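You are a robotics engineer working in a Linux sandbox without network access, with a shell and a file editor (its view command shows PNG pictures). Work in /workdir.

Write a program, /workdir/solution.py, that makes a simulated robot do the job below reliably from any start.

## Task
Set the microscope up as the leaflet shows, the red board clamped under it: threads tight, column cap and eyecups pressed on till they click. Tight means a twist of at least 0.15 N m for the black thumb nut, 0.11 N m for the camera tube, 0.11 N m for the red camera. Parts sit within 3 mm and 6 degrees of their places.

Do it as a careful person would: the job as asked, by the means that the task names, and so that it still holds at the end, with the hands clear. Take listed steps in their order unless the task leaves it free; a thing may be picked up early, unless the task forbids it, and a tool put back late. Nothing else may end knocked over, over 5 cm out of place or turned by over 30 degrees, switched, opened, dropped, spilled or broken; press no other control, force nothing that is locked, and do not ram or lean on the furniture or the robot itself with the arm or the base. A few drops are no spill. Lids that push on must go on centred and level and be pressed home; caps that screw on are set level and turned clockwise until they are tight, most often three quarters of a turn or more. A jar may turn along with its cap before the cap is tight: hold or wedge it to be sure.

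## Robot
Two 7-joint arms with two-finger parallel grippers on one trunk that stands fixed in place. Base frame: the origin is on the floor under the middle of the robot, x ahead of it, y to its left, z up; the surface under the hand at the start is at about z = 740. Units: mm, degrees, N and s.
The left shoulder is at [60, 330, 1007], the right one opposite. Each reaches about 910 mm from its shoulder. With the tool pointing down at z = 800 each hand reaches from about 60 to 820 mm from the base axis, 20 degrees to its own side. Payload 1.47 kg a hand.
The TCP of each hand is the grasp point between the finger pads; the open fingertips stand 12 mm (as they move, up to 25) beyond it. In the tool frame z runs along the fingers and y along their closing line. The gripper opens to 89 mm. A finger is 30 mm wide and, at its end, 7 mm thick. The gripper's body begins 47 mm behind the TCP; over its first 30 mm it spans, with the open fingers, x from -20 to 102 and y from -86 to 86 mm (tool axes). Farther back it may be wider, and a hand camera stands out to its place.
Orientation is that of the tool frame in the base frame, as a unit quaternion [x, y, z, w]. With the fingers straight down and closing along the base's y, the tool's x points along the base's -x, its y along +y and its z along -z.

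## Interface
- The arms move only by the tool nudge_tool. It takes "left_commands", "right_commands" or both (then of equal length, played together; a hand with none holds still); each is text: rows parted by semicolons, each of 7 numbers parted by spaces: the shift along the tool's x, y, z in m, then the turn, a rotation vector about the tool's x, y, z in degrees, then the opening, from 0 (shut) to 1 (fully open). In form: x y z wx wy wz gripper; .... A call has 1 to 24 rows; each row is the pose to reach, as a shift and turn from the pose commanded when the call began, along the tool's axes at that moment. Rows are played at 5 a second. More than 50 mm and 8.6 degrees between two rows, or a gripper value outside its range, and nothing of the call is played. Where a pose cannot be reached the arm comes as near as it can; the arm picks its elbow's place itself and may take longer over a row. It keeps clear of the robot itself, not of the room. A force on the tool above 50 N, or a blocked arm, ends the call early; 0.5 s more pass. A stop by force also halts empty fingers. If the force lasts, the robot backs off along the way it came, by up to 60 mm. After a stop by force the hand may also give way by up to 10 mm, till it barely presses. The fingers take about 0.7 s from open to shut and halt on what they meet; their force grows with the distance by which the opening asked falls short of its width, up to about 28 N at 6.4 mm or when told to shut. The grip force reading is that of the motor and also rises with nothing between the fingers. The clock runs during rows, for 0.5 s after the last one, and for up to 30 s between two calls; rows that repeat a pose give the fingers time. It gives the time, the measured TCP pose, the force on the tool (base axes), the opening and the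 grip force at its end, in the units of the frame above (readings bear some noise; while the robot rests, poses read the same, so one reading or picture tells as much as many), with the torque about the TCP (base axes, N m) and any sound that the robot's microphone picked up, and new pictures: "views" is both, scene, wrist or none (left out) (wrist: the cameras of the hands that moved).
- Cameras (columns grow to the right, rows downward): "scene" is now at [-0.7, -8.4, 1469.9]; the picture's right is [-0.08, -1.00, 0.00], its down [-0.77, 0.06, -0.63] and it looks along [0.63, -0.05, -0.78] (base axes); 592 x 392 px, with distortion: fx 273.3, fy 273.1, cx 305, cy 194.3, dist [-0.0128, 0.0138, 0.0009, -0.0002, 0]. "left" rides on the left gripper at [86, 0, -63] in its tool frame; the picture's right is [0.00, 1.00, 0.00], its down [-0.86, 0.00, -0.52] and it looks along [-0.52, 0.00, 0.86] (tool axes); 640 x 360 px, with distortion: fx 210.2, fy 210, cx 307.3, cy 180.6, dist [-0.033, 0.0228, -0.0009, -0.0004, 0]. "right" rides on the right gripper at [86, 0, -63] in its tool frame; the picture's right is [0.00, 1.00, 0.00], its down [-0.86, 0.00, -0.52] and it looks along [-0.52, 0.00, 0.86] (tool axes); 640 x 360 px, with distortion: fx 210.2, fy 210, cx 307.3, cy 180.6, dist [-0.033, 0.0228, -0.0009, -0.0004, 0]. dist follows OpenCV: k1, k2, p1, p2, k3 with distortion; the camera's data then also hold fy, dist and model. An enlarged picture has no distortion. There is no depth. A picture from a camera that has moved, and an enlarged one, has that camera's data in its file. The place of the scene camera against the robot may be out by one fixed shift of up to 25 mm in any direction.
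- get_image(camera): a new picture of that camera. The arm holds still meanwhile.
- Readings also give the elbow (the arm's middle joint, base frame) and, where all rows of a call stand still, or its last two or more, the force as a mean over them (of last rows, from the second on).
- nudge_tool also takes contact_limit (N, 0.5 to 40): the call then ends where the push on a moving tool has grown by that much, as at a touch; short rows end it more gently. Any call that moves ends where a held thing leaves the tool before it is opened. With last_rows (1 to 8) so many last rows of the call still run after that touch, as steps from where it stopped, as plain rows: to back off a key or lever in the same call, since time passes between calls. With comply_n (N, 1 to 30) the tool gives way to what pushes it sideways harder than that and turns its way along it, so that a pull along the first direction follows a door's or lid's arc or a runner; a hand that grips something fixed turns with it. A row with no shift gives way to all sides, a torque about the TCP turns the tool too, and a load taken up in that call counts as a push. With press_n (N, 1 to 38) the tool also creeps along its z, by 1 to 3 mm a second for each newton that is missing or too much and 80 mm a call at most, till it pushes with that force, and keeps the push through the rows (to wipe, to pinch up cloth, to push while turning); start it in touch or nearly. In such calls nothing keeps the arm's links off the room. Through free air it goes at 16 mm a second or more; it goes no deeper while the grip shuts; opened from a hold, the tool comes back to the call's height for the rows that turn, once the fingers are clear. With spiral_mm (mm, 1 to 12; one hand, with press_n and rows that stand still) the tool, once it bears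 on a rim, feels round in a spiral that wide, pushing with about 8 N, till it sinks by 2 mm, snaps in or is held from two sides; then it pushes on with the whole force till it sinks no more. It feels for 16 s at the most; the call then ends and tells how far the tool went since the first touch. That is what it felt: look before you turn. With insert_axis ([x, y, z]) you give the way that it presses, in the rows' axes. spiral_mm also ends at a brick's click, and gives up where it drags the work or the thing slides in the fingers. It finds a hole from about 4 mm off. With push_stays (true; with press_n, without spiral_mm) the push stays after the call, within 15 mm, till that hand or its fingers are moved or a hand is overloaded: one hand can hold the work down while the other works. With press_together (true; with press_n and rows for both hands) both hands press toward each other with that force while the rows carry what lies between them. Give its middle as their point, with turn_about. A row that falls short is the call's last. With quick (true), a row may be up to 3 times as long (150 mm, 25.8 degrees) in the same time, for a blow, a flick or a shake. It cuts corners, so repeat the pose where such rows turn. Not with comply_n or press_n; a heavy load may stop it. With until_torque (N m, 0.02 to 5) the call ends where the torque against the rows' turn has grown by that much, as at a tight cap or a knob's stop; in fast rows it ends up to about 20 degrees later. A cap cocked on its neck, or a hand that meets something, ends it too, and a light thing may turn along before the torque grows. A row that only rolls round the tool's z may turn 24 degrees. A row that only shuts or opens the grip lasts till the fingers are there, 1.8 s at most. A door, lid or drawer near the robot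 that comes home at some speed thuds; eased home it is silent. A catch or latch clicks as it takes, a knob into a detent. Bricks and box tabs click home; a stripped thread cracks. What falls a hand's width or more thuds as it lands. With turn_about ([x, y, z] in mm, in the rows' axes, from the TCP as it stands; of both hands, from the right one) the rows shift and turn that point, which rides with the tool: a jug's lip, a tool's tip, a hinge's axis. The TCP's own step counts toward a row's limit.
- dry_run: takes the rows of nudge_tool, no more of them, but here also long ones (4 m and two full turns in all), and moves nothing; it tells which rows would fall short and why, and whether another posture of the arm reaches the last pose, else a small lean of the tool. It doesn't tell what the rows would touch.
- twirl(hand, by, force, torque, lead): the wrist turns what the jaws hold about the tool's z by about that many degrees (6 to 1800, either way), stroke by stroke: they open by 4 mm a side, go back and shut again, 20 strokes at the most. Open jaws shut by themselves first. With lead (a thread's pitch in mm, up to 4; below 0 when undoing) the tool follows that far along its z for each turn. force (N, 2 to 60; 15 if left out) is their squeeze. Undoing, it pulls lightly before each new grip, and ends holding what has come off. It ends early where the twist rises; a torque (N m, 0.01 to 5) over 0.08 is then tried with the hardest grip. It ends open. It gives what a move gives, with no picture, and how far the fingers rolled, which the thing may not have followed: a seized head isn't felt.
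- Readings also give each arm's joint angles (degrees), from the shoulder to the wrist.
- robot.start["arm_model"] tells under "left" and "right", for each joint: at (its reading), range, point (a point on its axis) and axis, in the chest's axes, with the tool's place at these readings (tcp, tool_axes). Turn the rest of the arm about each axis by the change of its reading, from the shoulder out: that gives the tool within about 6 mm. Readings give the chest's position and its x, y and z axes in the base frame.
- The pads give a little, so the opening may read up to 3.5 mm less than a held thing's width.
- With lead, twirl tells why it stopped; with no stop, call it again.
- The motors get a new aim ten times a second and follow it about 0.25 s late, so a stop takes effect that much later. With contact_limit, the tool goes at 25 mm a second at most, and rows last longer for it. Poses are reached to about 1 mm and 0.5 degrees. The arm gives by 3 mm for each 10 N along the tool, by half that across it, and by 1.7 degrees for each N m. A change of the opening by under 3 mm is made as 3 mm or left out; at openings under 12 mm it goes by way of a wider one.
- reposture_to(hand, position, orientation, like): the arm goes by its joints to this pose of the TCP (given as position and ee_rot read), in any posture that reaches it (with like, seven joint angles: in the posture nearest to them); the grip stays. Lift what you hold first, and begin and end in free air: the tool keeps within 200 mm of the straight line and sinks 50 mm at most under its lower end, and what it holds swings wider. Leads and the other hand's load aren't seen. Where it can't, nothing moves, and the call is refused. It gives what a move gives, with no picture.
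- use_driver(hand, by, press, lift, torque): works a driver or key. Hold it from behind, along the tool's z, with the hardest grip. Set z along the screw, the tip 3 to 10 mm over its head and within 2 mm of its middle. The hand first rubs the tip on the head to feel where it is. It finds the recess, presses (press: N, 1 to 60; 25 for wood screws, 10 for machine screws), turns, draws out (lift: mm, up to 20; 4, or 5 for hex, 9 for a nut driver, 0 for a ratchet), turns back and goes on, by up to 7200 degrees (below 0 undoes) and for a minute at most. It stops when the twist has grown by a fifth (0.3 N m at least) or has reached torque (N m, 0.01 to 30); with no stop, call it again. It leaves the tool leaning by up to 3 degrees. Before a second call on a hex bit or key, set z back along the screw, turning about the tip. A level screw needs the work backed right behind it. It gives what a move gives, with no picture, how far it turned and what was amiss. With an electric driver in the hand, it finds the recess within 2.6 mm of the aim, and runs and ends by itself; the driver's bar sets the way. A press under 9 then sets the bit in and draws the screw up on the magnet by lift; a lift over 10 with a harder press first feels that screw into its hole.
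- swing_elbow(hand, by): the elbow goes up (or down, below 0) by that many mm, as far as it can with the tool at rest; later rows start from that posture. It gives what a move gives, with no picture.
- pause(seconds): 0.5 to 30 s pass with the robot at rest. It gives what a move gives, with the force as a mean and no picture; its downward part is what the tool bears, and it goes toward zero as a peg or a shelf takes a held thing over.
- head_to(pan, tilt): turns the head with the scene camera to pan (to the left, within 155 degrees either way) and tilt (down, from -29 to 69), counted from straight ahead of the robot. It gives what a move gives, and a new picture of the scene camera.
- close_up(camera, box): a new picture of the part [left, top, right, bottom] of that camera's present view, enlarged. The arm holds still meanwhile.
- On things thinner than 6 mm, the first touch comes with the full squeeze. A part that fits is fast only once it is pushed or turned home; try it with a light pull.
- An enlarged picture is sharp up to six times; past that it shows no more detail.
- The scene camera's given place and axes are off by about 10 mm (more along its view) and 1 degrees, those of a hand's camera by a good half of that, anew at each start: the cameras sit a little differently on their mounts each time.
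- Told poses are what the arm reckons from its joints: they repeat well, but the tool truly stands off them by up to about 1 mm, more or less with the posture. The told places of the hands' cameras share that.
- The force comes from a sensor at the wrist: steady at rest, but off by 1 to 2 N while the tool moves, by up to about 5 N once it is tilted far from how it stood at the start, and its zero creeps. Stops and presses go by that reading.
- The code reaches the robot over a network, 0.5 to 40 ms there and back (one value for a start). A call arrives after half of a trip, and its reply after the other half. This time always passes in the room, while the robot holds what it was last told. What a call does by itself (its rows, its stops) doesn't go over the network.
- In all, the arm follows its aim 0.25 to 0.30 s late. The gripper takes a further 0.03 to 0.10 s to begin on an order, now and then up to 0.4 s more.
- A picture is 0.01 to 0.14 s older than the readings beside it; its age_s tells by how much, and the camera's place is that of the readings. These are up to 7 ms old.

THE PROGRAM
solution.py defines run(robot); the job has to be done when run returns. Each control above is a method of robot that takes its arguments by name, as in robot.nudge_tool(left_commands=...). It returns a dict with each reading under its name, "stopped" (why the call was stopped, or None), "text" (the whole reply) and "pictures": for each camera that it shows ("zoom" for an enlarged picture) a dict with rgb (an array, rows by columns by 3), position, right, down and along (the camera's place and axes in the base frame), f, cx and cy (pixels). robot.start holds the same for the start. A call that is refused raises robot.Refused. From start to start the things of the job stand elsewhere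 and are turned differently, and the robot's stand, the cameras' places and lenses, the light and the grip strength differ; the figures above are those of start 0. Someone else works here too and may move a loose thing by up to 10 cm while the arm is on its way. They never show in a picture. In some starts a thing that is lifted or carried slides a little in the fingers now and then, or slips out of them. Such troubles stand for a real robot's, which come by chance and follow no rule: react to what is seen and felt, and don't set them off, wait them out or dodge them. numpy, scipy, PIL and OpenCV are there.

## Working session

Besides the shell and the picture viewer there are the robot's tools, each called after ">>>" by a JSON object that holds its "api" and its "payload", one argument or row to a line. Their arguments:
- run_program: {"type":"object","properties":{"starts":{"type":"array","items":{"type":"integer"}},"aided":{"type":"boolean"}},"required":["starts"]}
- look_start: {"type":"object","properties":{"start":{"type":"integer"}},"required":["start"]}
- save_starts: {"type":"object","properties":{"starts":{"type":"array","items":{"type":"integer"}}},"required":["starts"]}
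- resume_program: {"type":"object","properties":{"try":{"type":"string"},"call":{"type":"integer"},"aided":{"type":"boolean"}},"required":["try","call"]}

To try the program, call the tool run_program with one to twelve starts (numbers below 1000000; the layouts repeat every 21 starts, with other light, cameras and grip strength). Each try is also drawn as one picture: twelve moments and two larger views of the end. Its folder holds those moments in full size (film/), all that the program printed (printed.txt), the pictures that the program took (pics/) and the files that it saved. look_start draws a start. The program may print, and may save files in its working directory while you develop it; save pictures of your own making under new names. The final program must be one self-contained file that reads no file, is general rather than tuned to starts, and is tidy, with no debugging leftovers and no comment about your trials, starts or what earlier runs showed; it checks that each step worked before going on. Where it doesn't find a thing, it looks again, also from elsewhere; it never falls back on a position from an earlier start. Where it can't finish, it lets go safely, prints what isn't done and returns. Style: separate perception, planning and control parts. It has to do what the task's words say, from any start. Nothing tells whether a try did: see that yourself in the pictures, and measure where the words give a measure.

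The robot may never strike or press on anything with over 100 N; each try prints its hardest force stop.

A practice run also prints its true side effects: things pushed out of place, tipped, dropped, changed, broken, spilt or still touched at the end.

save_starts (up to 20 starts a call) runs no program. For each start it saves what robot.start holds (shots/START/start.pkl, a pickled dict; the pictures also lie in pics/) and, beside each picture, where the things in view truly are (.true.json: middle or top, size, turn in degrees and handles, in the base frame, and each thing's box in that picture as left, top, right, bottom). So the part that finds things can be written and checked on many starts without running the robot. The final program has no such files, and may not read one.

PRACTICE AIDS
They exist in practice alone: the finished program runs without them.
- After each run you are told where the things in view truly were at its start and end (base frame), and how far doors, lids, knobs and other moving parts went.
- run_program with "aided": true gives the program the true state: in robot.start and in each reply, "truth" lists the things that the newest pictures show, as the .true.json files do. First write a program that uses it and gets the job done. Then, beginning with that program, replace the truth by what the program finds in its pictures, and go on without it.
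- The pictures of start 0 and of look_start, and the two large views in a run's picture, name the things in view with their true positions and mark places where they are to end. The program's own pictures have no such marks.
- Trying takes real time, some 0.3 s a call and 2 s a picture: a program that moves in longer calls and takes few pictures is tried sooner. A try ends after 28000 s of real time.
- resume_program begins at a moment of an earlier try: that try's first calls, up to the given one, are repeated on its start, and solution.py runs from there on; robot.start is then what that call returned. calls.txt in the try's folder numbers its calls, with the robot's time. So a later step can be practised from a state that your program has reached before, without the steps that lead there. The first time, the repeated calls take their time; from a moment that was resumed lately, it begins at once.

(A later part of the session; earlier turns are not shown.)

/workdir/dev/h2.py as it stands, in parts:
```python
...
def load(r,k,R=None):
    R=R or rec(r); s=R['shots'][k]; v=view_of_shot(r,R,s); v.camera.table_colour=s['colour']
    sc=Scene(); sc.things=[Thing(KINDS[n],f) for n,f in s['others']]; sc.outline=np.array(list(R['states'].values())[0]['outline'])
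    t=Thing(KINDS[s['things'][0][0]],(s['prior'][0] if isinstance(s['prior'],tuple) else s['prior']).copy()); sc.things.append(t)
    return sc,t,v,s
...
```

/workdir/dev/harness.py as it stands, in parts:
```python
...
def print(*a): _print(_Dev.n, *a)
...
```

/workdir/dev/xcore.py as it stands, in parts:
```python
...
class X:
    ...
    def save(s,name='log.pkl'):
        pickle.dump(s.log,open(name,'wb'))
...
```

>>> {"api": "run_program", "payload": {
  "starts": [20,109,112,113,114,115,116,117,118,119,120,121]
}}

```text
start 20: the program ran to its end; ended at 1792 s after 925 calls; force stops 0; side effects: none; picture: runs/036_start20/film.png
truly, at the start (base frame, mm): blue board holder middle [695.0, -170.0, 757.0], turned -79.0 degrees; red logic board middle [577.0, -141.0, 755.0], turned -92.0 degrees; toe clamp middle [574.0, -221.0, 757.0], turned -92.0 degrees; toe clamp middle [572.0, -288.0, 757.0], turned -92.0 degrees; height sleeve middle [492.0, 115.0, 795.0], turned 142.0 degrees; focus arm middle [681.0, 500.0, 778.0], turned -56.0 degrees; zoom body middle [777.0, 326.0, 794.0], turned 0.0 degrees; binocular head middle [487.0, 326.0, 791.0], turned 173.0 degrees; eyepiece middle [529.0, 471.0, 764.0], turned -21.0 degrees; eyepiece middle [461.0, 433.0, 764.0], turned 34.0 degrees; spot lamp middle [832.0, 243.0, 787.0], turned 106.0 degrees; spot lamp middle [803.0, -87.0, 787.0], turned -34.0 degrees; black thumb nut middle [443.0, 29.0, 746.0], turned 116.0 degrees; black thumb nut middle [429.0, -20.0, 746.0], turned 176.0 degrees; column cap middle [637.0, -471.0, 748.0], turned 108.0 degrees; rubber eyecup middle [515.0, -114.0, 753.0], turned -168.0 degrees
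truly, at the end (base frame, mm): blue board holder middle [602.0, 61.0, 777.0], turned -90.0 degrees; red logic board middle [602.0, 61.0, 776.0], turned -90.0 degrees; toe clamp middle [602.0, 104.0, 780.0], turned -90.0 degrees; toe clamp middle [601.0, 17.0, 780.0], turned -90.0 degrees; height sleeve middle [699.0, 60.0, 825.0], turned -90.0 degrees; focus arm middle [645.0, 60.0, 909.0], turned -90.0 degrees; zoom body middle [609.0, 60.0, 915.0], turned -90.0 degrees; binocular head middle [587.0, 60.0, 993.0], turned -91.0 degrees; eyepiece middle [548.0, 92.0, 1033.0], turned 102.0 degrees; eyepiece middle [547.0, 30.0, 1033.0], turned 26.0 degrees; spot lamp middle [602.0, 144.0, 807.0], turned -90.0 degrees; spot lamp middle [602.0, -24.0, 807.0], turned 90.0 degrees; black thumb nut middle [602.0, 105.0, 791.0], turned 70.0 degrees; black thumb nut middle [602.0, 17.0, 791.0], turned 96.0 degrees; column cap middle [699.0, 60.0, 953.0], turned 180.0 degrees; rubber eyecup middle [536.0, 92.0, 1055.0], turned 31.0 degrees
right clamp: the fingers did not get hold of it
right nut: turned with 0.25 N m
left nut: turned with 0.27 N m
tube: turned with 0.17 N m
camera: turned with 0.19 N m
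The microscope is set up.

start 109: the program ran to its end; ended at 1595 s after 863 calls; force stops 0; side effects: ms eyepiece0 on the floor; picture: runs/036_start109/film.png
truly, at the start (base frame, mm): blue board holder middle [829.0, -121.0, 757.0], turned 76.0 degrees; red logic board middle [552.0, -345.0, 755.0], turned -90.0 degrees; toe clamp middle [552.0, -425.0, 757.0], turned -90.0 degrees; toe clamp middle [552.0, -492.0, 757.0], turned -90.0 degrees; height sleeve middle [839.0, 51.0, 795.0], turned 84.0 degrees; focus arm middle [679.0, 296.0, 776.0], turned -70.0 degrees; zoom body middle [658.0, 96.0, 794.0], turned 144.0 degrees; binocular head middle [470.0, 234.0, 785.0], turned 5.0 degrees; eyepiece middle [530.0, 367.0, 764.0], turned -53.0 degrees; eyepiece middle [494.0, -143.0, 764.0], turned 101.0 degrees; spot lamp middle [630.0, -304.0, 787.0], turned -46.0 degrees; spot lamp middle [676.0, -464.0, 787.0], turned 81.0 degrees; black thumb nut middle [450.0, -648.0, 746.0], turned -46.0 degrees; black thumb nut middle [743.0, -295.0, 746.0], turned -150.0 degrees; column cap middle [744.0, -534.0, 748.0], turned 57.0 degrees; rubber eyecup middle [490.0, -513.0, 753.0], turned -69.0 degrees
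truly, at the end (base frame, mm): blue board holder middle [602.0, -140.0, 777.0], turned 90.0 degrees; red logic board middle [602.0, -140.0, 776.0], turned -91.0 degrees; toe clamp middle [602.0, -96.0, 780.0], turned 90.0 degrees; toe clamp middle [602.0, -183.0, 780.0], turned -91.0 degrees; height sleeve middle [699.0, -140.0, 825.0], turned 90.0 degrees; focus arm middle [645.0, -140.0, 909.0], turned -90.0 degrees; zoom body middle [610.0, -140.0, 915.0], turned -91.0 degrees; binocular head middle [588.0, -140.0, 993.0], turned -91.0 degrees; eyepiece middle [813.0, 878.0, 15.0], turned 114.0 degrees; eyepiece middle [550.0, -108.0, 1034.0], turned -38.0 degrees; spot lamp middle [472.0, -50.0, 787.0], turned 0.0 degrees; spot lamp middle [676.0, -464.0, 787.0], turned 81.0 degrees; black thumb nut middle [602.0, -184.0, 791.0], turned 120.0 degrees; black thumb nut middle [602.0, -96.0, 791.0], turned 116.0 degrees; column cap middle [699.0, -140.0, 953.0], turned 90.0 degrees; rubber eyecup middle [490.0, -513.0, 753.0], turned -69.0 degrees
right nut: turned with 0.19 N m
left nut: turned with 0.23 N m
left eyepiece: it slipped out of the fingers
right eyepiece: it is not found, or no hand can take it
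right eyepiece: it is not found, or no hand can take it
right eyepiece: it is not found, or no hand can take it
right eyepiece: it is not found, or no hand can take it
right eyepiece: it is not found, or no hand can take it
right eyepiece: it is not found, or no hand can take it
right eyepiece: it is not found, or no hand can take it
right eyepiece: it is not found, or no hand can take it
Stopped: it is not found, or no hand can take it.
Not done: right eyepiece; left eyecup; right eyecup; tube; camera; left lamp; right lamp

start 112: the program ran to its end; ended at 2044 s after 1035 calls; force stops 0; side effects: none; picture: runs/036_start112/film.png
truly, at the start (base frame, mm): blue board holder middle [838.0, 36.0, 757.0], turned -46.0 degrees; red logic board middle [545.0, -255.0, 755.0], turned -90.0 degrees; toe clamp middle [545.0, -335.0, 757.0], turned -90.0 degrees; toe clamp middle [544.0, -402.0, 757.0], turned -90.0 degrees; height sleeve middle [707.0, 126.0, 795.0], turned 168.0 degrees; focus arm middle [742.0, 398.0, 774.0], turned -65.0 degrees; zoom body middle [658.0, 237.0, 794.0], turned 44.0 degrees; binocular head middle [474.0, 301.0, 776.0], turned 169.0 degrees; eyepiece middle [558.0, 266.0, 764.0], turned -91.0 degrees; eyepiece middle [462.0, -56.0, 764.0], turned 123.0 degrees; spot lamp middle [798.0, -69.0, 787.0], turned -20.0 degrees; spot lamp middle [709.0, -422.0, 787.0], turned 22.0 degrees; black thumb nut middle [649.0, -402.0, 746.0], turned -46.0 degrees; black thumb nut middle [521.0, -582.0, 746.0], turned 150.0 degrees; column cap middle [631.0, -560.0, 748.0], turned -164.0 degrees; rubber eyecup middle [646.0, -250.0, 747.0], turned -105.0 degrees
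truly, at the end (base frame, mm): blue board holder middle [602.0, -40.0, 777.0], turned 90.0 degrees; red logic board middle [603.0, -39.0, 776.0], turned -91.0 degrees; toe clamp middle [602.0, 3.0, 780.0], turned 88.0 degrees; toe clamp middle [602.0, -83.0, 780.0], turned -93.0 degrees; height sleeve middle [699.0, -39.0, 825.0], turned 180.0 degrees; focus arm middle [645.0, -40.0, 909.0], turned -90.0 degrees; zoom body middle [609.0, -40.0, 915.0], turned -91.0 degrees; binocular head middle [588.0, -40.0, 993.0], turned -91.0 degrees; eyepiece middle [549.0, -8.0, 1034.0], turned -37.0 degrees; eyepiece middle [548.0, -70.0, 1033.0], turned -6.0 degrees; spot lamp middle [602.0, 44.0, 807.0], turned -90.0 degrees; spot lamp middle [602.0, -123.0, 807.0], turned 90.0 degrees; black thumb nut middle [602.0, 4.0, 791.0], turned -119.0 degrees; black thumb nut middle [602.0, -84.0, 791.0], turned -61.0 degrees; rubber eyecup middle [536.0, -8.0, 1055.0], turned -58.0 degrees; rubber eyecup middle [535.0, -69.0, 1055.0], turned 164.0 degrees
right nut: turned with 0.24 N m
left nut: turned with 0.23 N m
right eyepiece: it slipped out of the fingers
tube: turned with 0.20 N m
camera: turned with 0.17 N m
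left lamp: it slipped out of the fingers
The microscope is set up.

start 113: the program ran to its end; ended at 1774 s after 903 calls; force stops 0; side effects: none; picture: runs/036_start113/film.png
truly, at the start (base frame, mm): blue board holder middle [682.0, -283.0, 757.0], turned 106.0 degrees; red logic board middle [563.0, -238.0, 755.0], turned -93.0 degrees; toe clamp middle [560.0, -318.0, 757.0], turned -93.0 degrees; toe clamp middle [556.0, -385.0, 757.0], turned -93.0 degrees; height sleeve middle [646.0, 176.0, 795.0], turned -30.0 degrees; focus arm middle [551.0, 363.0, 776.0], turned 85.0 degrees; zoom body middle [878.0, 27.0, 794.0], turned -51.0 degrees; binocular head middle [819.0, 166.0, 785.0], turned 118.0 degrees; eyepiece middle [492.0, 57.0, 764.0], turned -36.0 degrees; eyepiece middle [447.0, 279.0, 764.0], turned 157.0 degrees; spot lamp middle [783.0, -325.0, 787.0], turned 37.0 degrees; spot lamp middle [793.0, -232.0, 787.0], turned 18.0 degrees; black thumb nut middle [498.0, 0.0, 746.0], turned 97.0 degrees; black thumb nut middle [490.0, -401.0, 752.0], turned -105.0 degrees; column cap middle [766.0, -430.0, 748.0], turned 0.0 degrees; rubber eyecup middle [434.0, -140.0, 747.0], turned -4.0 degrees
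truly, at the end (base frame, mm): blue board holder middle [602.0, -39.0, 777.0], turned 90.0 degrees; red logic board middle [602.0, -40.0, 776.0], turned -91.0 degrees; toe clamp middle [603.0, 4.0, 780.0], turned 90.0 degrees; toe clamp middle [602.0, -83.0, 780.0], turned 91.0 degrees; height sleeve middle [699.0, -40.0, 825.0], turned -90.0 degrees; focus arm middle [645.0, -40.0, 909.0], turned -90.0 degrees; zoom body middle [610.0, -39.0, 915.0], turned -91.0 degrees; binocular head middle [588.0, -39.0, 993.0], turned -91.0 degrees; eyepiece middle [548.0, -69.0, 1033.0], turned 161.0 degrees; eyepiece middle [549.0, -7.0, 1033.0], turned -78.0 degrees; spot lamp middle [602.0, -123.0, 807.0], turned 90.0 degrees; spot lamp middle [602.0, 44.0, 807.0], turned -90.0 degrees; black thumb nut middle [602.0, 5.0, 791.0], turned 63.0 degrees; black thumb nut middle [602.0, -83.0, 791.0], turned -9.0 degrees; column cap middle [699.0, -40.0, 953.0], turned 0.0 degrees; rubber eyecup middle [537.0, -7.0, 1055.0], turned -8.0 degrees
right nut: turned with 0.20 N m
left nut: turned with 0.23 N m
tube: turned with 0.18 N m
camera: turned with 0.18 N m
The microscope is set up.

start 114: the program ran to its end; ended at 1964 s after 968 calls; force stops 0; side effects: none; picture: runs/036_start114/film.png
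truly, at the start (base frame, mm): blue board holder middle [674.0, -164.0, 757.0], turned -96.0 degrees; red logic board middle [568.0, -135.0, 755.0], turned -93.0 degrees; toe clamp middle [564.0, -215.0, 757.0], turned -93.0 degrees; toe clamp middle [560.0, -282.0, 757.0], turned -93.0 degrees; height sleeve middle [482.0, 142.0, 795.0], turned 39.0 degrees; focus arm middle [750.0, 493.0, 777.0], turned -74.0 degrees; zoom body middle [873.0, 117.0, 794.0], turned -62.0 degrees; binocular head middle [766.0, 269.0, 785.0], turned 145.0 degrees; eyepiece middle [638.0, 314.0, 764.0], turned -17.0 degrees; eyepiece middle [505.0, 428.0, 764.0], turned -155.0 degrees; spot lamp middle [825.0, -56.0, 787.0], turned -114.0 degrees; spot lamp middle [759.0, -120.0, 787.0], turned -138.0 degrees; black thumb nut middle [669.0, -316.0, 746.0], turned 92.0 degrees; black thumb nut middle [714.0, -281.0, 746.0], turned -86.0 degrees; column cap middle [449.0, -109.0, 752.0], turned 143.0 degrees; rubber eyecup middle [513.0, -440.0, 747.0], turned -84.0 degrees
truly, at the end (base frame, mm): blue board holder middle [602.0, 61.0, 777.0], turned -90.0 degrees; red logic board middle [603.0, 61.0, 776.0], turned -91.0 degrees; toe clamp middle [603.0, 104.0, 780.0], turned -88.0 degrees; toe clamp middle [602.0, 17.0, 780.0], turned 88.0 degrees; height sleeve middle [699.0, 60.0, 825.0], turned -180.0 degrees; focus arm middle [645.0, 60.0, 909.0], turned -90.0 degrees; zoom body middle [609.0, 60.0, 915.0], turned -91.0 degrees; binocular head middle [587.0, 61.0, 993.0], turned -92.0 degrees; eyepiece middle [547.0, 32.0, 1033.0], turned -26.0 degrees; eyepiece middle [549.0, 93.0, 1033.0], turned -79.0 degrees; spot lamp middle [602.0, -23.0, 807.0], turned 90.0 degrees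; spot lamp middle [602.0, 144.0, 807.0], turned -90.0 degrees; black thumb nut middle [602.0, 17.0, 791.0], turned -109.0 degrees; black thumb nut middle [602.0, 105.0, 791.0], turned -43.0 degrees; column cap middle [699.0, 60.0, 953.0], turned -180.0 degrees; rubber eyecup middle [534.0, 32.0, 1055.0], turned -16.0 degrees
right nut: turned with 0.25 N m
left nut: turned with 0.24 N m
tube: turned with 0.19 N m
camera: turned with 0.19 N m
The microscope is set up.

start 115: the program ran to its end; ended at 1815 s after 932 calls; force stops 0; side effects: none; picture: runs/036_start115/film.png
truly, at the start (base frame, mm): blue board holder middle [656.0, -285.0, 757.0], turned -86.0 degrees; red logic board middle [570.0, -239.0, 755.0], turned -96.0 degrees; toe clamp middle [563.0, -319.0, 757.0], turned -96.0 degrees; toe clamp middle [556.0, -385.0, 757.0], turned -96.0 degrees; height sleeve middle [762.0, 152.0, 795.0], turned 176.0 degrees; focus arm middle [747.0, 350.0, 777.0], turned -102.0 degrees; zoom body middle [699.0, 232.0, 794.0], turned -5.0 degrees; binocular head middle [451.0, 44.0, 785.0], turned -91.0 degrees; eyepiece middle [702.0, 445.0, 764.0], turned 175.0 degrees; eyepiece middle [895.0, 171.0, 764.0], turned -164.0 degrees; spot lamp middle [731.0, -211.0, 787.0], turned 59.0 degrees; spot lamp middle [817.0, -143.0, 787.0], turned 122.0 degrees; black thumb nut middle [504.0, -540.0, 746.0], turned 101.0 degrees; black thumb nut middle [658.0, -450.0, 746.0], turned -7.0 degrees; column cap middle [473.0, -188.0, 752.0], turned -147.0 degrees; rubber eyecup middle [687.0, -533.0, 747.0], turned -16.0 degrees
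truly, at the end (base frame, mm): blue board holder middle [602.0, -40.0, 777.0], turned -90.0 degrees; red logic board middle [602.0, -40.0, 776.0], turned -90.0 degrees; toe clamp middle [603.0, 3.0, 780.0], turned 89.0 degrees; toe clamp middle [601.0, -84.0, 780.0], turned 92.0 degrees; height sleeve middle [699.0, -40.0, 825.0], turned -180.0 degrees; focus arm middle [645.0, -40.0, 909.0], turned -90.0 degrees; zoom body middle [609.0, -40.0, 915.0], turned -90.0 degrees; binocular head middle [588.0, -40.0, 993.0], turned -91.0 degrees; eyepiece middle [549.0, -8.0, 1033.0], turned -87.0 degrees; eyepiece middle [548.0, -70.0, 1033.0], turned 68.0 degrees; spot lamp middle [602.0, -123.0, 807.0], turned 90.0 degrees; spot lamp middle [602.0, 44.0, 807.0], turned -90.0 degrees; black thumb nut middle [602.0, -84.0, 791.0], turned -105.0 degrees; black thumb nut middle [602.0, 4.0, 791.0], turned 90.0 degrees; column cap middle [699.0, -40.0, 953.0], turned 0.0 degrees; rubber eyecup middle [535.0, -70.0, 1055.0], turned -108.0 degrees
right nut: turned with 0.20 N m
left nut: turned with 0.18 N m
zoom: the fingers met something
tube: turned with 0.17 N m
camera: turned with 0.17 N m
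The microscope is set up.

start 116: the program ran to its end; ended at 1669 s after 863 calls; force stops 0; side effects: none; picture: runs/036_start116/film.png
truly, at the start (base frame, mm): blue board holder middle [763.0, -206.0, 757.0], turned -103.0 degrees; red logic board middle [552.0, -145.0, 755.0], turned -90.0 degrees; toe clamp middle [552.0, -225.0, 757.0], turned -90.0 degrees; toe clamp middle [552.0, -292.0, 757.0], turned -90.0 degrees; height sleeve middle [890.0, 214.0, 795.0], turned 94.0 degrees; focus arm middle [782.0, 400.0, 775.0], turned -135.0 degrees; zoom body middle [496.0, 442.0, 794.0], turned 165.0 degrees; binocular head middle [524.0, 320.0, 791.0], turned 171.0 degrees; eyepiece middle [503.0, 181.0, 764.0], turned -21.0 degrees; eyepiece middle [461.0, 102.0, 764.0], turned -6.0 degrees; spot lamp middle [603.0, -433.0, 787.0], turned 157.0 degrees; spot lamp middle [838.0, 34.0, 787.0], turned -178.0 degrees; black thumb nut middle [433.0, -237.0, 746.0], turned -130.0 degrees; black thumb nut middle [437.0, -21.0, 746.0], turned -96.0 degrees; column cap middle [482.0, -167.0, 754.0], turned -2.0 degrees; rubber eyecup middle [645.0, -256.0, 747.0], turned 18.0 degrees
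truly, at the end (base frame, mm): blue board holder middle [602.0, 60.0, 777.0], turned -90.0 degrees; red logic board middle [602.0, 59.0, 776.0], turned -91.0 degrees; toe clamp middle [602.0, 103.0, 780.0], turned 88.0 degrees; toe clamp middle [601.0, 16.0, 780.0], turned 92.0 degrees; height sleeve middle [699.0, 60.0, 825.0], turned 90.0 degrees; focus arm middle [645.0, 60.0, 909.0], turned -90.0 degrees; zoom body middle [609.0, 60.0, 915.0], turned -91.0 degrees; binocular head middle [588.0, 61.0, 993.0], turned -91.0 degrees; eyepiece middle [549.0, 92.0, 1033.0], turned 137.0 degrees; eyepiece middle [549.0, 30.0, 1033.0], turned 143.0 degrees; spot lamp middle [602.0, -23.0, 807.0], turned 90.0 degrees; spot lamp middle [602.0, 144.0, 807.0], turned -90.0 degrees; black thumb nut middle [602.0, 16.0, 791.0], turned -22.0 degrees; black thumb nut middle [602.0, 104.0, 791.0], turned -41.0 degrees; column cap middle [699.0, 60.0, 953.0], turned 90.0 degrees; rubber eyecup middle [536.0, 30.0, 1055.0], turned 59.0 degrees
right nut: turned with 0.23 N m
left nut: turned with 0.23 N m
tube: turned with 0.19 N m
camera: turned with 0.17 N m
The microscope is set up.

start 117: the program ran to its end; ended at 1745 s after 893 calls; force stops 0; side effects: none; picture: runs/036_start117/film.png
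truly, at the start (base frame, mm): blue board holder middle [662.0, -189.0, 757.0], turned -76.0 degrees; red logic board middle [555.0, -181.0, 755.0], turned -87.0 degrees; toe clamp middle [559.0, -261.0, 757.0], turned -87.0 degrees; toe clamp middle [562.0, -328.0, 757.0], turned -87.0 degrees; height sleeve middle [846.0, 168.0, 795.0], turned -171.0 degrees; focus arm middle [713.0, 530.0, 779.0], turned -152.0 degrees; zoom body middle [829.0, 62.0, 794.0], turned 169.0 degrees; binocular head middle [685.0, 306.0, 785.0], turned -19.0 degrees; eyepiece middle [513.0, 427.0, 764.0], turned 126.0 degrees; eyepiece middle [486.0, 73.0, 764.0], turned -67.0 degrees; spot lamp middle [795.0, -173.0, 787.0], turned 119.0 degrees; spot lamp middle [662.0, -468.0, 787.0], turned -159.0 degrees; black thumb nut middle [744.0, -217.0, 746.0], turned -90.0 degrees; black thumb nut middle [456.0, 137.0, 746.0], turned -18.0 degrees; column cap middle [489.0, -428.0, 753.0], turned -66.0 degrees; rubber eyecup middle [450.0, -43.0, 747.0], turned 91.0 degrees
truly, at the end (base frame, mm): blue board holder middle [602.0, 60.0, 777.0], turned -90.0 degrees; red logic board middle [602.0, 60.0, 776.0], turned -90.0 degrees; toe clamp middle [603.0, 104.0, 780.0], turned 89.0 degrees; toe clamp middle [602.0, 17.0, 780.0], turned 89.0 degrees; height sleeve middle [699.0, 61.0, 825.0], turned 180.0 degrees; focus arm middle [645.0, 60.0, 909.0], turned -90.0 degrees; zoom body middle [609.0, 61.0, 915.0], turned -91.0 degrees; binocular head middle [588.0, 61.0, 993.0], turned -92.0 degrees; eyepiece middle [550.0, 93.0, 1033.0], turned -79.0 degrees; eyepiece middle [547.0, 32.0, 1033.0], turned 61.0 degrees; spot lamp middle [602.0, 144.0, 807.0], turned -90.0 degrees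; spot lamp middle [602.0, -23.0, 807.0], turned 90.0 degrees; black thumb nut middle [602.0, 16.0, 791.0], turned -126.0 degrees; black thumb nut middle [602.0, 104.0, 791.0], turned -172.0 degrees; column cap middle [699.0, 60.0, 953.0], turned 180.0 degrees; rubber eyecup middle [537.0, 94.0, 1055.0], turned -125.0 degrees
right nut: turned with 0.24 N m
left nut: turned with 0.18 N m
tube: turned with 0.18 N m
camera: turned with 0.20 N m
The microscope is set up.

start 118: the program ran to its end; ended at 1988 s after 973 calls; force stops 0; side effects: none; picture: runs/036_start118/film.png
truly, at the start (base frame, mm): blue board holder middle [641.0, -151.0, 757.0], turned -89.0 degrees; red logic board middle [544.0, -178.0, 755.0], turned -93.0 degrees; toe clamp middle [541.0, -258.0, 757.0], turned -93.0 degrees; toe clamp middle [538.0, -324.0, 757.0], turned -93.0 degrees; height sleeve middle [894.0, 216.0, 795.0], turned -171.0 degrees; focus arm middle [701.0, 485.0, 780.0], turned -76.0 degrees; zoom body middle [666.0, 340.0, 794.0], turned 174.0 degrees; binocular head middle [462.0, 84.0, 785.0], turned 100.0 degrees; eyepiece middle [494.0, 481.0, 764.0], turned 106.0 degrees; eyepiece middle [437.0, 485.0, 764.0], turned -10.0 degrees; spot lamp middle [738.0, -179.0, 787.0], turned 118.0 degrees; spot lamp middle [659.0, -393.0, 787.0], turned 158.0 degrees; black thumb nut middle [427.0, -324.0, 750.0], turned -27.0 degrees; black thumb nut middle [811.0, -44.0, 746.0], turned -78.0 degrees; column cap middle [507.0, -429.0, 752.0], turned 72.0 degrees; rubber eyecup middle [774.0, -266.0, 747.0], turned 87.0 degrees
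truly, at the end (base frame, mm): blue board holder middle [602.0, 60.0, 777.0], turned -90.0 degrees; red logic board middle [602.0, 59.0, 776.0], turned -90.0 degrees; toe clamp middle [601.0, 103.0, 780.0], turned 86.0 degrees; toe clamp middle [602.0, 16.0, 780.0], turned 87.0 degrees; height sleeve middle [699.0, 60.0, 825.0], turned -180.0 degrees; focus arm middle [645.0, 60.0, 909.0], turned -90.0 degrees; zoom body middle [609.0, 61.0, 915.0], turned -91.0 degrees; binocular head middle [588.0, 61.0, 993.0], turned -92.0 degrees; eyepiece middle [547.0, 32.0, 1033.0], turned -119.0 degrees; eyepiece middle [549.0, 94.0, 1033.0], turned -19.0 degrees; spot lamp middle [602.0, 144.0, 807.0], turned -89.0 degrees; spot lamp middle [602.0, -24.0, 807.0], turned 90.0 degrees; black thumb nut middle [602.0, 16.0, 791.0], turned -169.0 degrees; black thumb nut middle [602.0, 104.0, 791.0], turned -72.0 degrees; column cap middle [699.0, 60.0, 953.0], turned 0.0 degrees; rubber eyecup middle [537.0, 94.0, 1055.0], turned -119.0 degrees
right nut: turned with 0.23 N m
left nut: turned with 0.23 N m
left eyecup: it is not in the fingers
tube: turned with 0.19 N m
camera: turned with 0.20 N m
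The microscope is set up.

start 119: the program ran to its end; ended at 2025 s after 1026 calls; force stops 0; side effects: none; picture: runs/036_start119/film.png
truly, at the start (base frame, mm): blue board holder middle [652.0, -165.0, 757.0], turned -90.0 degrees; red logic board middle [568.0, -163.0, 755.0], turned -94.0 degrees; toe clamp middle [563.0, -243.0, 757.0], turned -94.0 degrees; toe clamp middle [558.0, -310.0, 757.0], turned -94.0 degrees; height sleeve middle [836.0, 111.0, 795.0], turned -14.0 degrees; focus arm middle [710.0, 370.0, 770.0], turned 129.0 degrees; zoom body middle [857.0, 256.0, 794.0], turned 126.0 degrees; binocular head middle [446.0, 109.0, 785.0], turned -9.0 degrees; eyepiece middle [469.0, 454.0, 764.0], turned 46.0 degrees; eyepiece middle [641.0, 253.0, 764.0], turned -152.0 degrees; spot lamp middle [806.0, -91.0, 787.0], turned -124.0 degrees; spot lamp middle [734.0, -229.0, 787.0], turned 94.0 degrees; black thumb nut middle [492.0, -28.0, 746.0], turned -95.0 degrees; black thumb nut middle [784.0, -278.0, 746.0], turned 13.0 degrees; column cap middle [745.0, -131.0, 748.0], turned -27.0 degrees; rubber eyecup middle [461.0, -278.0, 753.0], turned 52.0 degrees
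truly, at the end (base frame, mm): blue board holder middle [602.0, 60.0, 777.0], turned -90.0 degrees; red logic board middle [602.0, 61.0, 776.0], turned -90.0 degrees; toe clamp middle [602.0, 105.0, 780.0], turned -90.0 degrees; toe clamp middle [602.0, 17.0, 780.0], turned 90.0 degrees; height sleeve middle [699.0, 60.0, 825.0], turned 0.0 degrees; focus arm middle [645.0, 60.0, 909.0], turned -90.0 degrees; zoom body middle [609.0, 61.0, 915.0], turned -91.0 degrees; binocular head middle [588.0, 61.0, 993.0], turned -92.0 degrees; eyepiece middle [550.0, 94.0, 1033.0], turned 168.0 degrees; eyepiece middle [547.0, 32.0, 1033.0], turned -99.0 degrees; spot lamp middle [602.0, 143.0, 807.0], turned -90.0 degrees; spot lamp middle [602.0, -23.0, 807.0], turned 90.0 degrees; black thumb nut middle [602.0, 104.0, 791.0], turned -145.0 degrees; black thumb nut middle [602.0, 16.0, 791.0], turned 124.0 degrees; column cap middle [699.0, 60.0, 953.0], turned 0.0 degrees; rubber eyecup middle [537.0, 94.0, 1055.0], turned 119.0 degrees
left nut: it slipped out of the fingers
right nut: turned with 0.24 N m
left nut: turned with 0.24 N m
zoom: the fingers did not get hold of it
tube: turned with 0.17 N m
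camera: turned with 0.19 N m
left lamp: it slipped out of the fingers
The microscope is set up.

start 120: the program ran to its end; ended at 2005 s after 968 calls; force stops 0; side effects: none; picture: runs/036_start120/film.png
truly, at the start (base frame, mm): blue board holder middle [667.0, -243.0, 757.0], turned -84.0 degrees; red logic board middle [535.0, -244.0, 755.0], turned -80.0 degrees; toe clamp middle [548.0, -323.0, 757.0], turned -80.0 degrees; toe clamp middle [560.0, -389.0, 757.0], turned -80.0 degrees; height sleeve middle [884.0, 8.0, 795.0], turned 139.0 degrees; focus arm middle [721.0, 386.0, 776.0], turned 40.0 degrees; zoom body middle [743.0, 166.0, 794.0], turned -174.0 degrees; binocular head middle [449.0, 240.0, 785.0], turned 153.0 degrees; eyepiece middle [855.0, 242.0, 764.0], turned -45.0 degrees; eyepiece middle [498.0, 422.0, 764.0], turned -118.0 degrees; spot lamp middle [771.0, -340.0, 787.0], turned 173.0 degrees; spot lamp middle [779.0, -259.0, 787.0], turned -51.0 degrees; black thumb nut middle [474.0, 69.0, 746.0], turned -68.0 degrees; black thumb nut middle [511.0, -559.0, 746.0], turned -20.0 degrees; column cap middle [721.0, -437.0, 748.0], turned -63.0 degrees; rubber eyecup middle [436.0, -54.0, 747.0], turned 107.0 degrees
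truly, at the end (base frame, mm): blue board holder middle [602.0, -40.0, 777.0], turned -90.0 degrees; red logic board middle [603.0, -40.0, 776.0], turned -91.0 degrees; toe clamp middle [602.0, 4.0, 780.0], turned 89.0 degrees; toe clamp middle [602.0, -83.0, 780.0], turned 88.0 degrees; height sleeve middle [699.0, -39.0, 825.0], turned 180.0 degrees; focus arm middle [645.0, -39.0, 909.0], turned -90.0 degrees; zoom body middle [610.0, -39.0, 915.0], turned -91.0 degrees; binocular head middle [588.0, -39.0, 993.0], turned -91.0 degrees; eyepiece middle [548.0, -69.0, 1033.0], turned 161.0 degrees; eyepiece middle [550.0, -7.0, 1033.0], turned -140.0 degrees; spot lamp middle [602.0, 44.0, 807.0], turned -90.0 degrees; spot lamp middle [602.0, -123.0, 807.0], turned 90.0 degrees; black thumb nut middle [602.0, 4.0, 791.0], turned -143.0 degrees; black thumb nut middle [602.0, -84.0, 791.0], turned 79.0 degrees; column cap middle [699.0, -40.0, 953.0], turned 0.0 degrees; rubber eyecup middle [535.0, -69.0, 1055.0], turned -66.0 degrees
right nut: it slipped out of the fingers
right nut: turned with 0.18 N m
left nut: turned with 0.25 N m
tube: turned with 0.17 N m
camera: turned with 0.18 N m
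The microscope is set up.

start 121: the program ran to its end; ended at 1694 s after 851 calls; force stops 0; side effects: none; picture: runs/036_start121/film.png
truly, at the start (base frame, mm): blue board holder middle [788.0, -361.0, 757.0], turned -168.0 degrees; red logic board middle [552.0, -345.0, 755.0], turned -90.0 degrees; toe clamp middle [552.0, -425.0, 757.0], turned -90.0 degrees; toe clamp middle [552.0, -492.0, 757.0], turned -90.0 degrees; height sleeve middle [477.0, -119.0, 795.0], turned -14.0 degrees; focus arm middle [829.0, 211.0, 774.0], turned -94.0 degrees; zoom body middle [701.0, 38.0, 794.0], turned -113.0 degrees; binocular head middle [475.0, 56.0, 791.0], turned 171.0 degrees; eyepiece middle [548.0, 321.0, 764.0], turned -42.0 degrees; eyepiece middle [495.0, 197.0, 764.0], turned -145.0 degrees; spot lamp middle [803.0, -442.0, 787.0], turned 163.0 degrees; spot lamp middle [662.0, -570.0, 787.0], turned -53.0 degrees; black thumb nut middle [439.0, -346.0, 747.0], turned 135.0 degrees; black thumb nut middle [439.0, -625.0, 746.0], turned 179.0 degrees; column cap middle [436.0, -454.0, 752.0], turned -84.0 degrees; rubber eyecup middle [792.0, -267.0, 747.0], turned 7.0 degrees
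truly, at the end (base frame, mm): blue board holder middle [602.0, -140.0, 777.0], turned -91.0 degrees; red logic board middle [602.0, -140.0, 776.0], turned -91.0 degrees; toe clamp middle [602.0, -97.0, 780.0], turned -92.0 degrees; toe clamp middle [601.0, -185.0, 780.0], turned -90.0 degrees; height sleeve middle [699.0, -140.0, 825.0], turned 180.0 degrees; focus arm middle [645.0, -140.0, 909.0], turned -90.0 degrees; zoom body middle [609.0, -140.0, 915.0], turned -90.0 degrees; binocular head middle [588.0, -140.0, 993.0], turned -91.0 degrees; eyepiece middle [549.0, -108.0, 1033.0], turned 8.0 degrees; eyepiece middle [548.0, -170.0, 1033.0], turned -59.0 degrees; spot lamp middle [602.0, -57.0, 807.0], turned -90.0 degrees; spot lamp middle [602.0, -224.0, 807.0], turned 90.0 degrees; black thumb nut middle [602.0, -96.0, 791.0], turned -122.0 degrees; black thumb nut middle [602.0, -184.0, 791.0], turned -58.0 degrees; column cap middle [699.0, -140.0, 953.0], turned 180.0 degrees; rubber eyecup middle [536.0, -108.0, 1055.0], turned -176.0 degrees
right nut: turned with 0.23 N m
left nut: turned with 0.25 N m
tube: turned with 0.17 N m
camera: turned with 0.17 N m
The microscope is set up.
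```

```bash
cd /workdir; md5sum solution.py dev/final_036.py; ls runs/036_start112 runs/036_start112/film; python3 -c "
from PIL import Image; import glob
print(Image.open('runs/036_start112/film.png').size,[(f.split('/')[-1],Image.open(f).size) for f in sorted(glob.glob('runs/036_start112/film/*g'))][-4:])"; ls runs/036_start112/pics | tail -6
```

```text
f17aab6745e8eee9735689e289683081  solution.py
f17aab6745e8eee9735689e289683081  dev/final_036.py
runs/036_start112:
calls.txt
film
film.png
pics
printed.txt
solution.py

runs/036_start112/film:
00_0s.png
01_51s.png
02_129s.png
03_226s.png
04_319s.png
05_489s.png
06_673s.png
07_984s.png
08_1158s.png
09_1428s.png
10_1667s.png
11_2044s.png
(1280, 1000) [('08_1158s.png', (640, 400)), ('09_1428s.png', (640, 400)), ('10_1667s.png', (640, 400)), ('11_2044s.png', (640, 400))]
946_zoom.json
946_zoom.png
953_zoom.json
953_zoom.png
954_zoom.json
954_zoom.png
```

View /workdir/runs/036_start112/film.png

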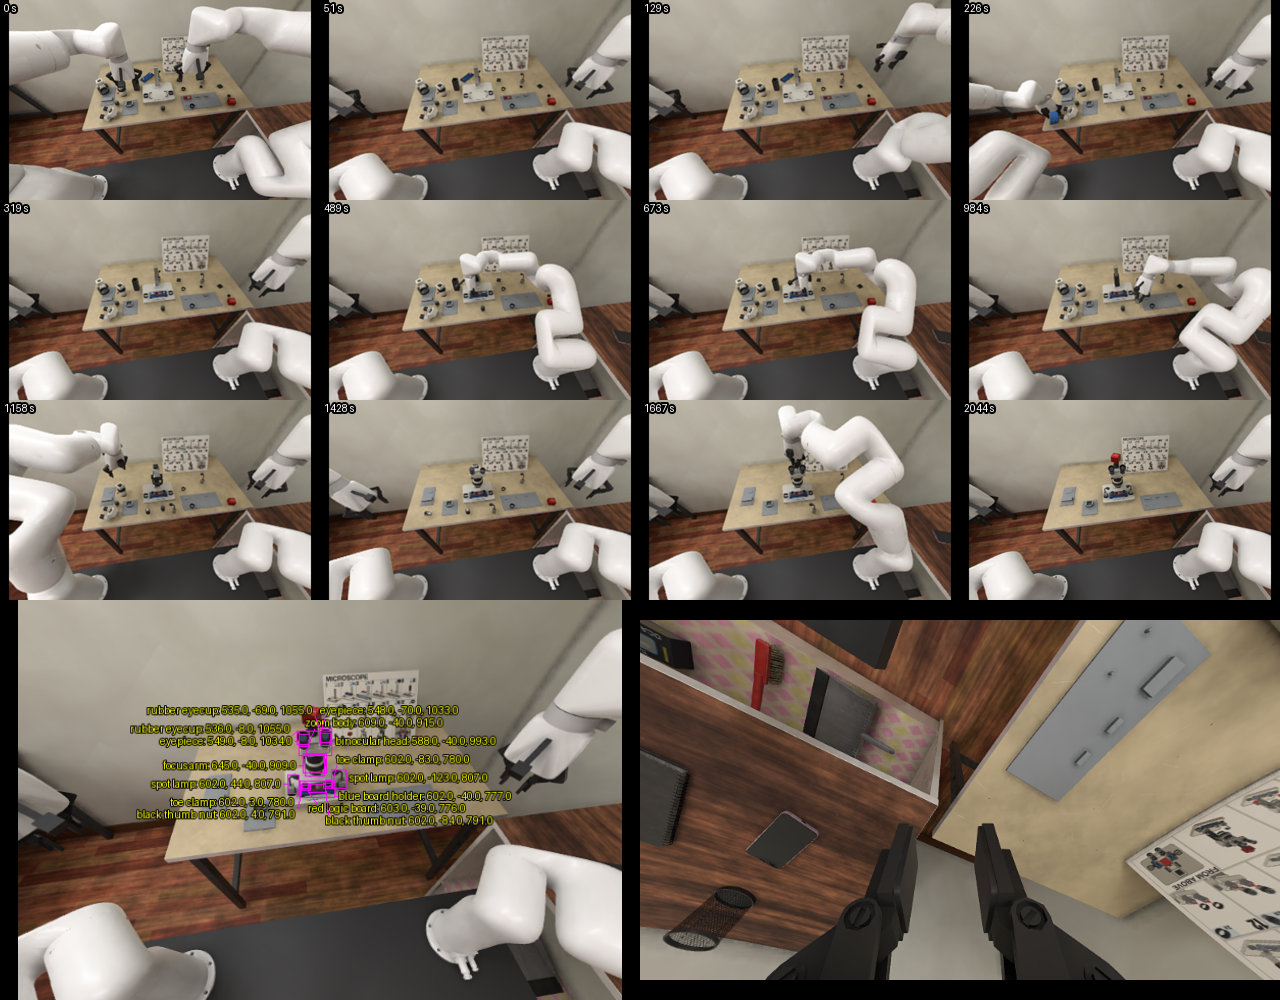

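```bash
cd /workdir; python3 - <<'E'
from PIL import Image, ImageDraw
import glob, json, numpy as np
S=[20,109,112,113,114,115,116,117,118,119,120,121]
m=Image.new('RGB',(1920,1140))
for i,s in enumerate(S):
    f=sorted(glob.glob(f'runs/036_start{s}/film/11_*'))[0]
    im=Image.open(f).convert('RGB').crop((195,60,435,250)).resize((480,380),Image.LANCZOS); ImageDraw.Draw(im).text((4,4),str(s),fill=(255,0,0)); m.paste(im,(480*(i%4),380*(i//4)))
m.save('/tmp/m.png')
# the last of the program's own pictures that shows both eyecups, and the last that shows the cap
Y={20:60,112:-40,113:-40,114:60,115:-40,116:60,117:60,118:60,119:60,120:-40,121:-140}
m=Image.new('RGB',(1920,1080)); k=0
def last(s,P):
    for f in sorted(glob.glob(f'runs/036_start{s}/pics/*.json'),key=lambda f:-int(f.split('/')[-1].split('_')[0])):
        c=json.load(open(f)); im=Image.open(f[:-4]+'png'); d=np.array(P)-c['position']; z=d@c['along']
        u=c['cx']+c['f']*(d@c['right'])/z; v=c['cy']+c['f']*(d@c['down'])/z
        if (z>0).all() and (u>15).all() and (u<im.width-15).all() and (v>15).all() and (v<im.height-15).all(): return f,im
for s,P in [(s,[(536,y+31,1055),(536,y-31,1055),(620,y,1030)]) for s,y in Y.items()]+[(112,[(699,-40,953),(699,-40,935)])]:
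    r=last(s,P)
    if r:
        im=r[1].convert('RGB'); im.thumbnail((480,360)); ImageDraw.Draw(im).text((4,4),f'{s} {r[0].split("/")[-1]}',fill=(255,0,0)); m.paste(im,(480*(k%4),360*(k//4)))
    k+=1
m.save('/tmp/m2.png')
E
for s in 20 112 113 114 115 116 117 118 119 120 121; do echo -n "$s:$(grep -c -i -E 'snap|click' runs/036_start$s/calls.txt) "; done; echo; tail -2 runs/036_start112/calls.txt | cut -c1-200
```

```text
20:0 112:0 113:0 114:0 115:0 116:0 117:0 118:0 119:0 120:0 121:0 
1034 2043.0 s nudge_tool
1035 2043.8 s reposture_to
```

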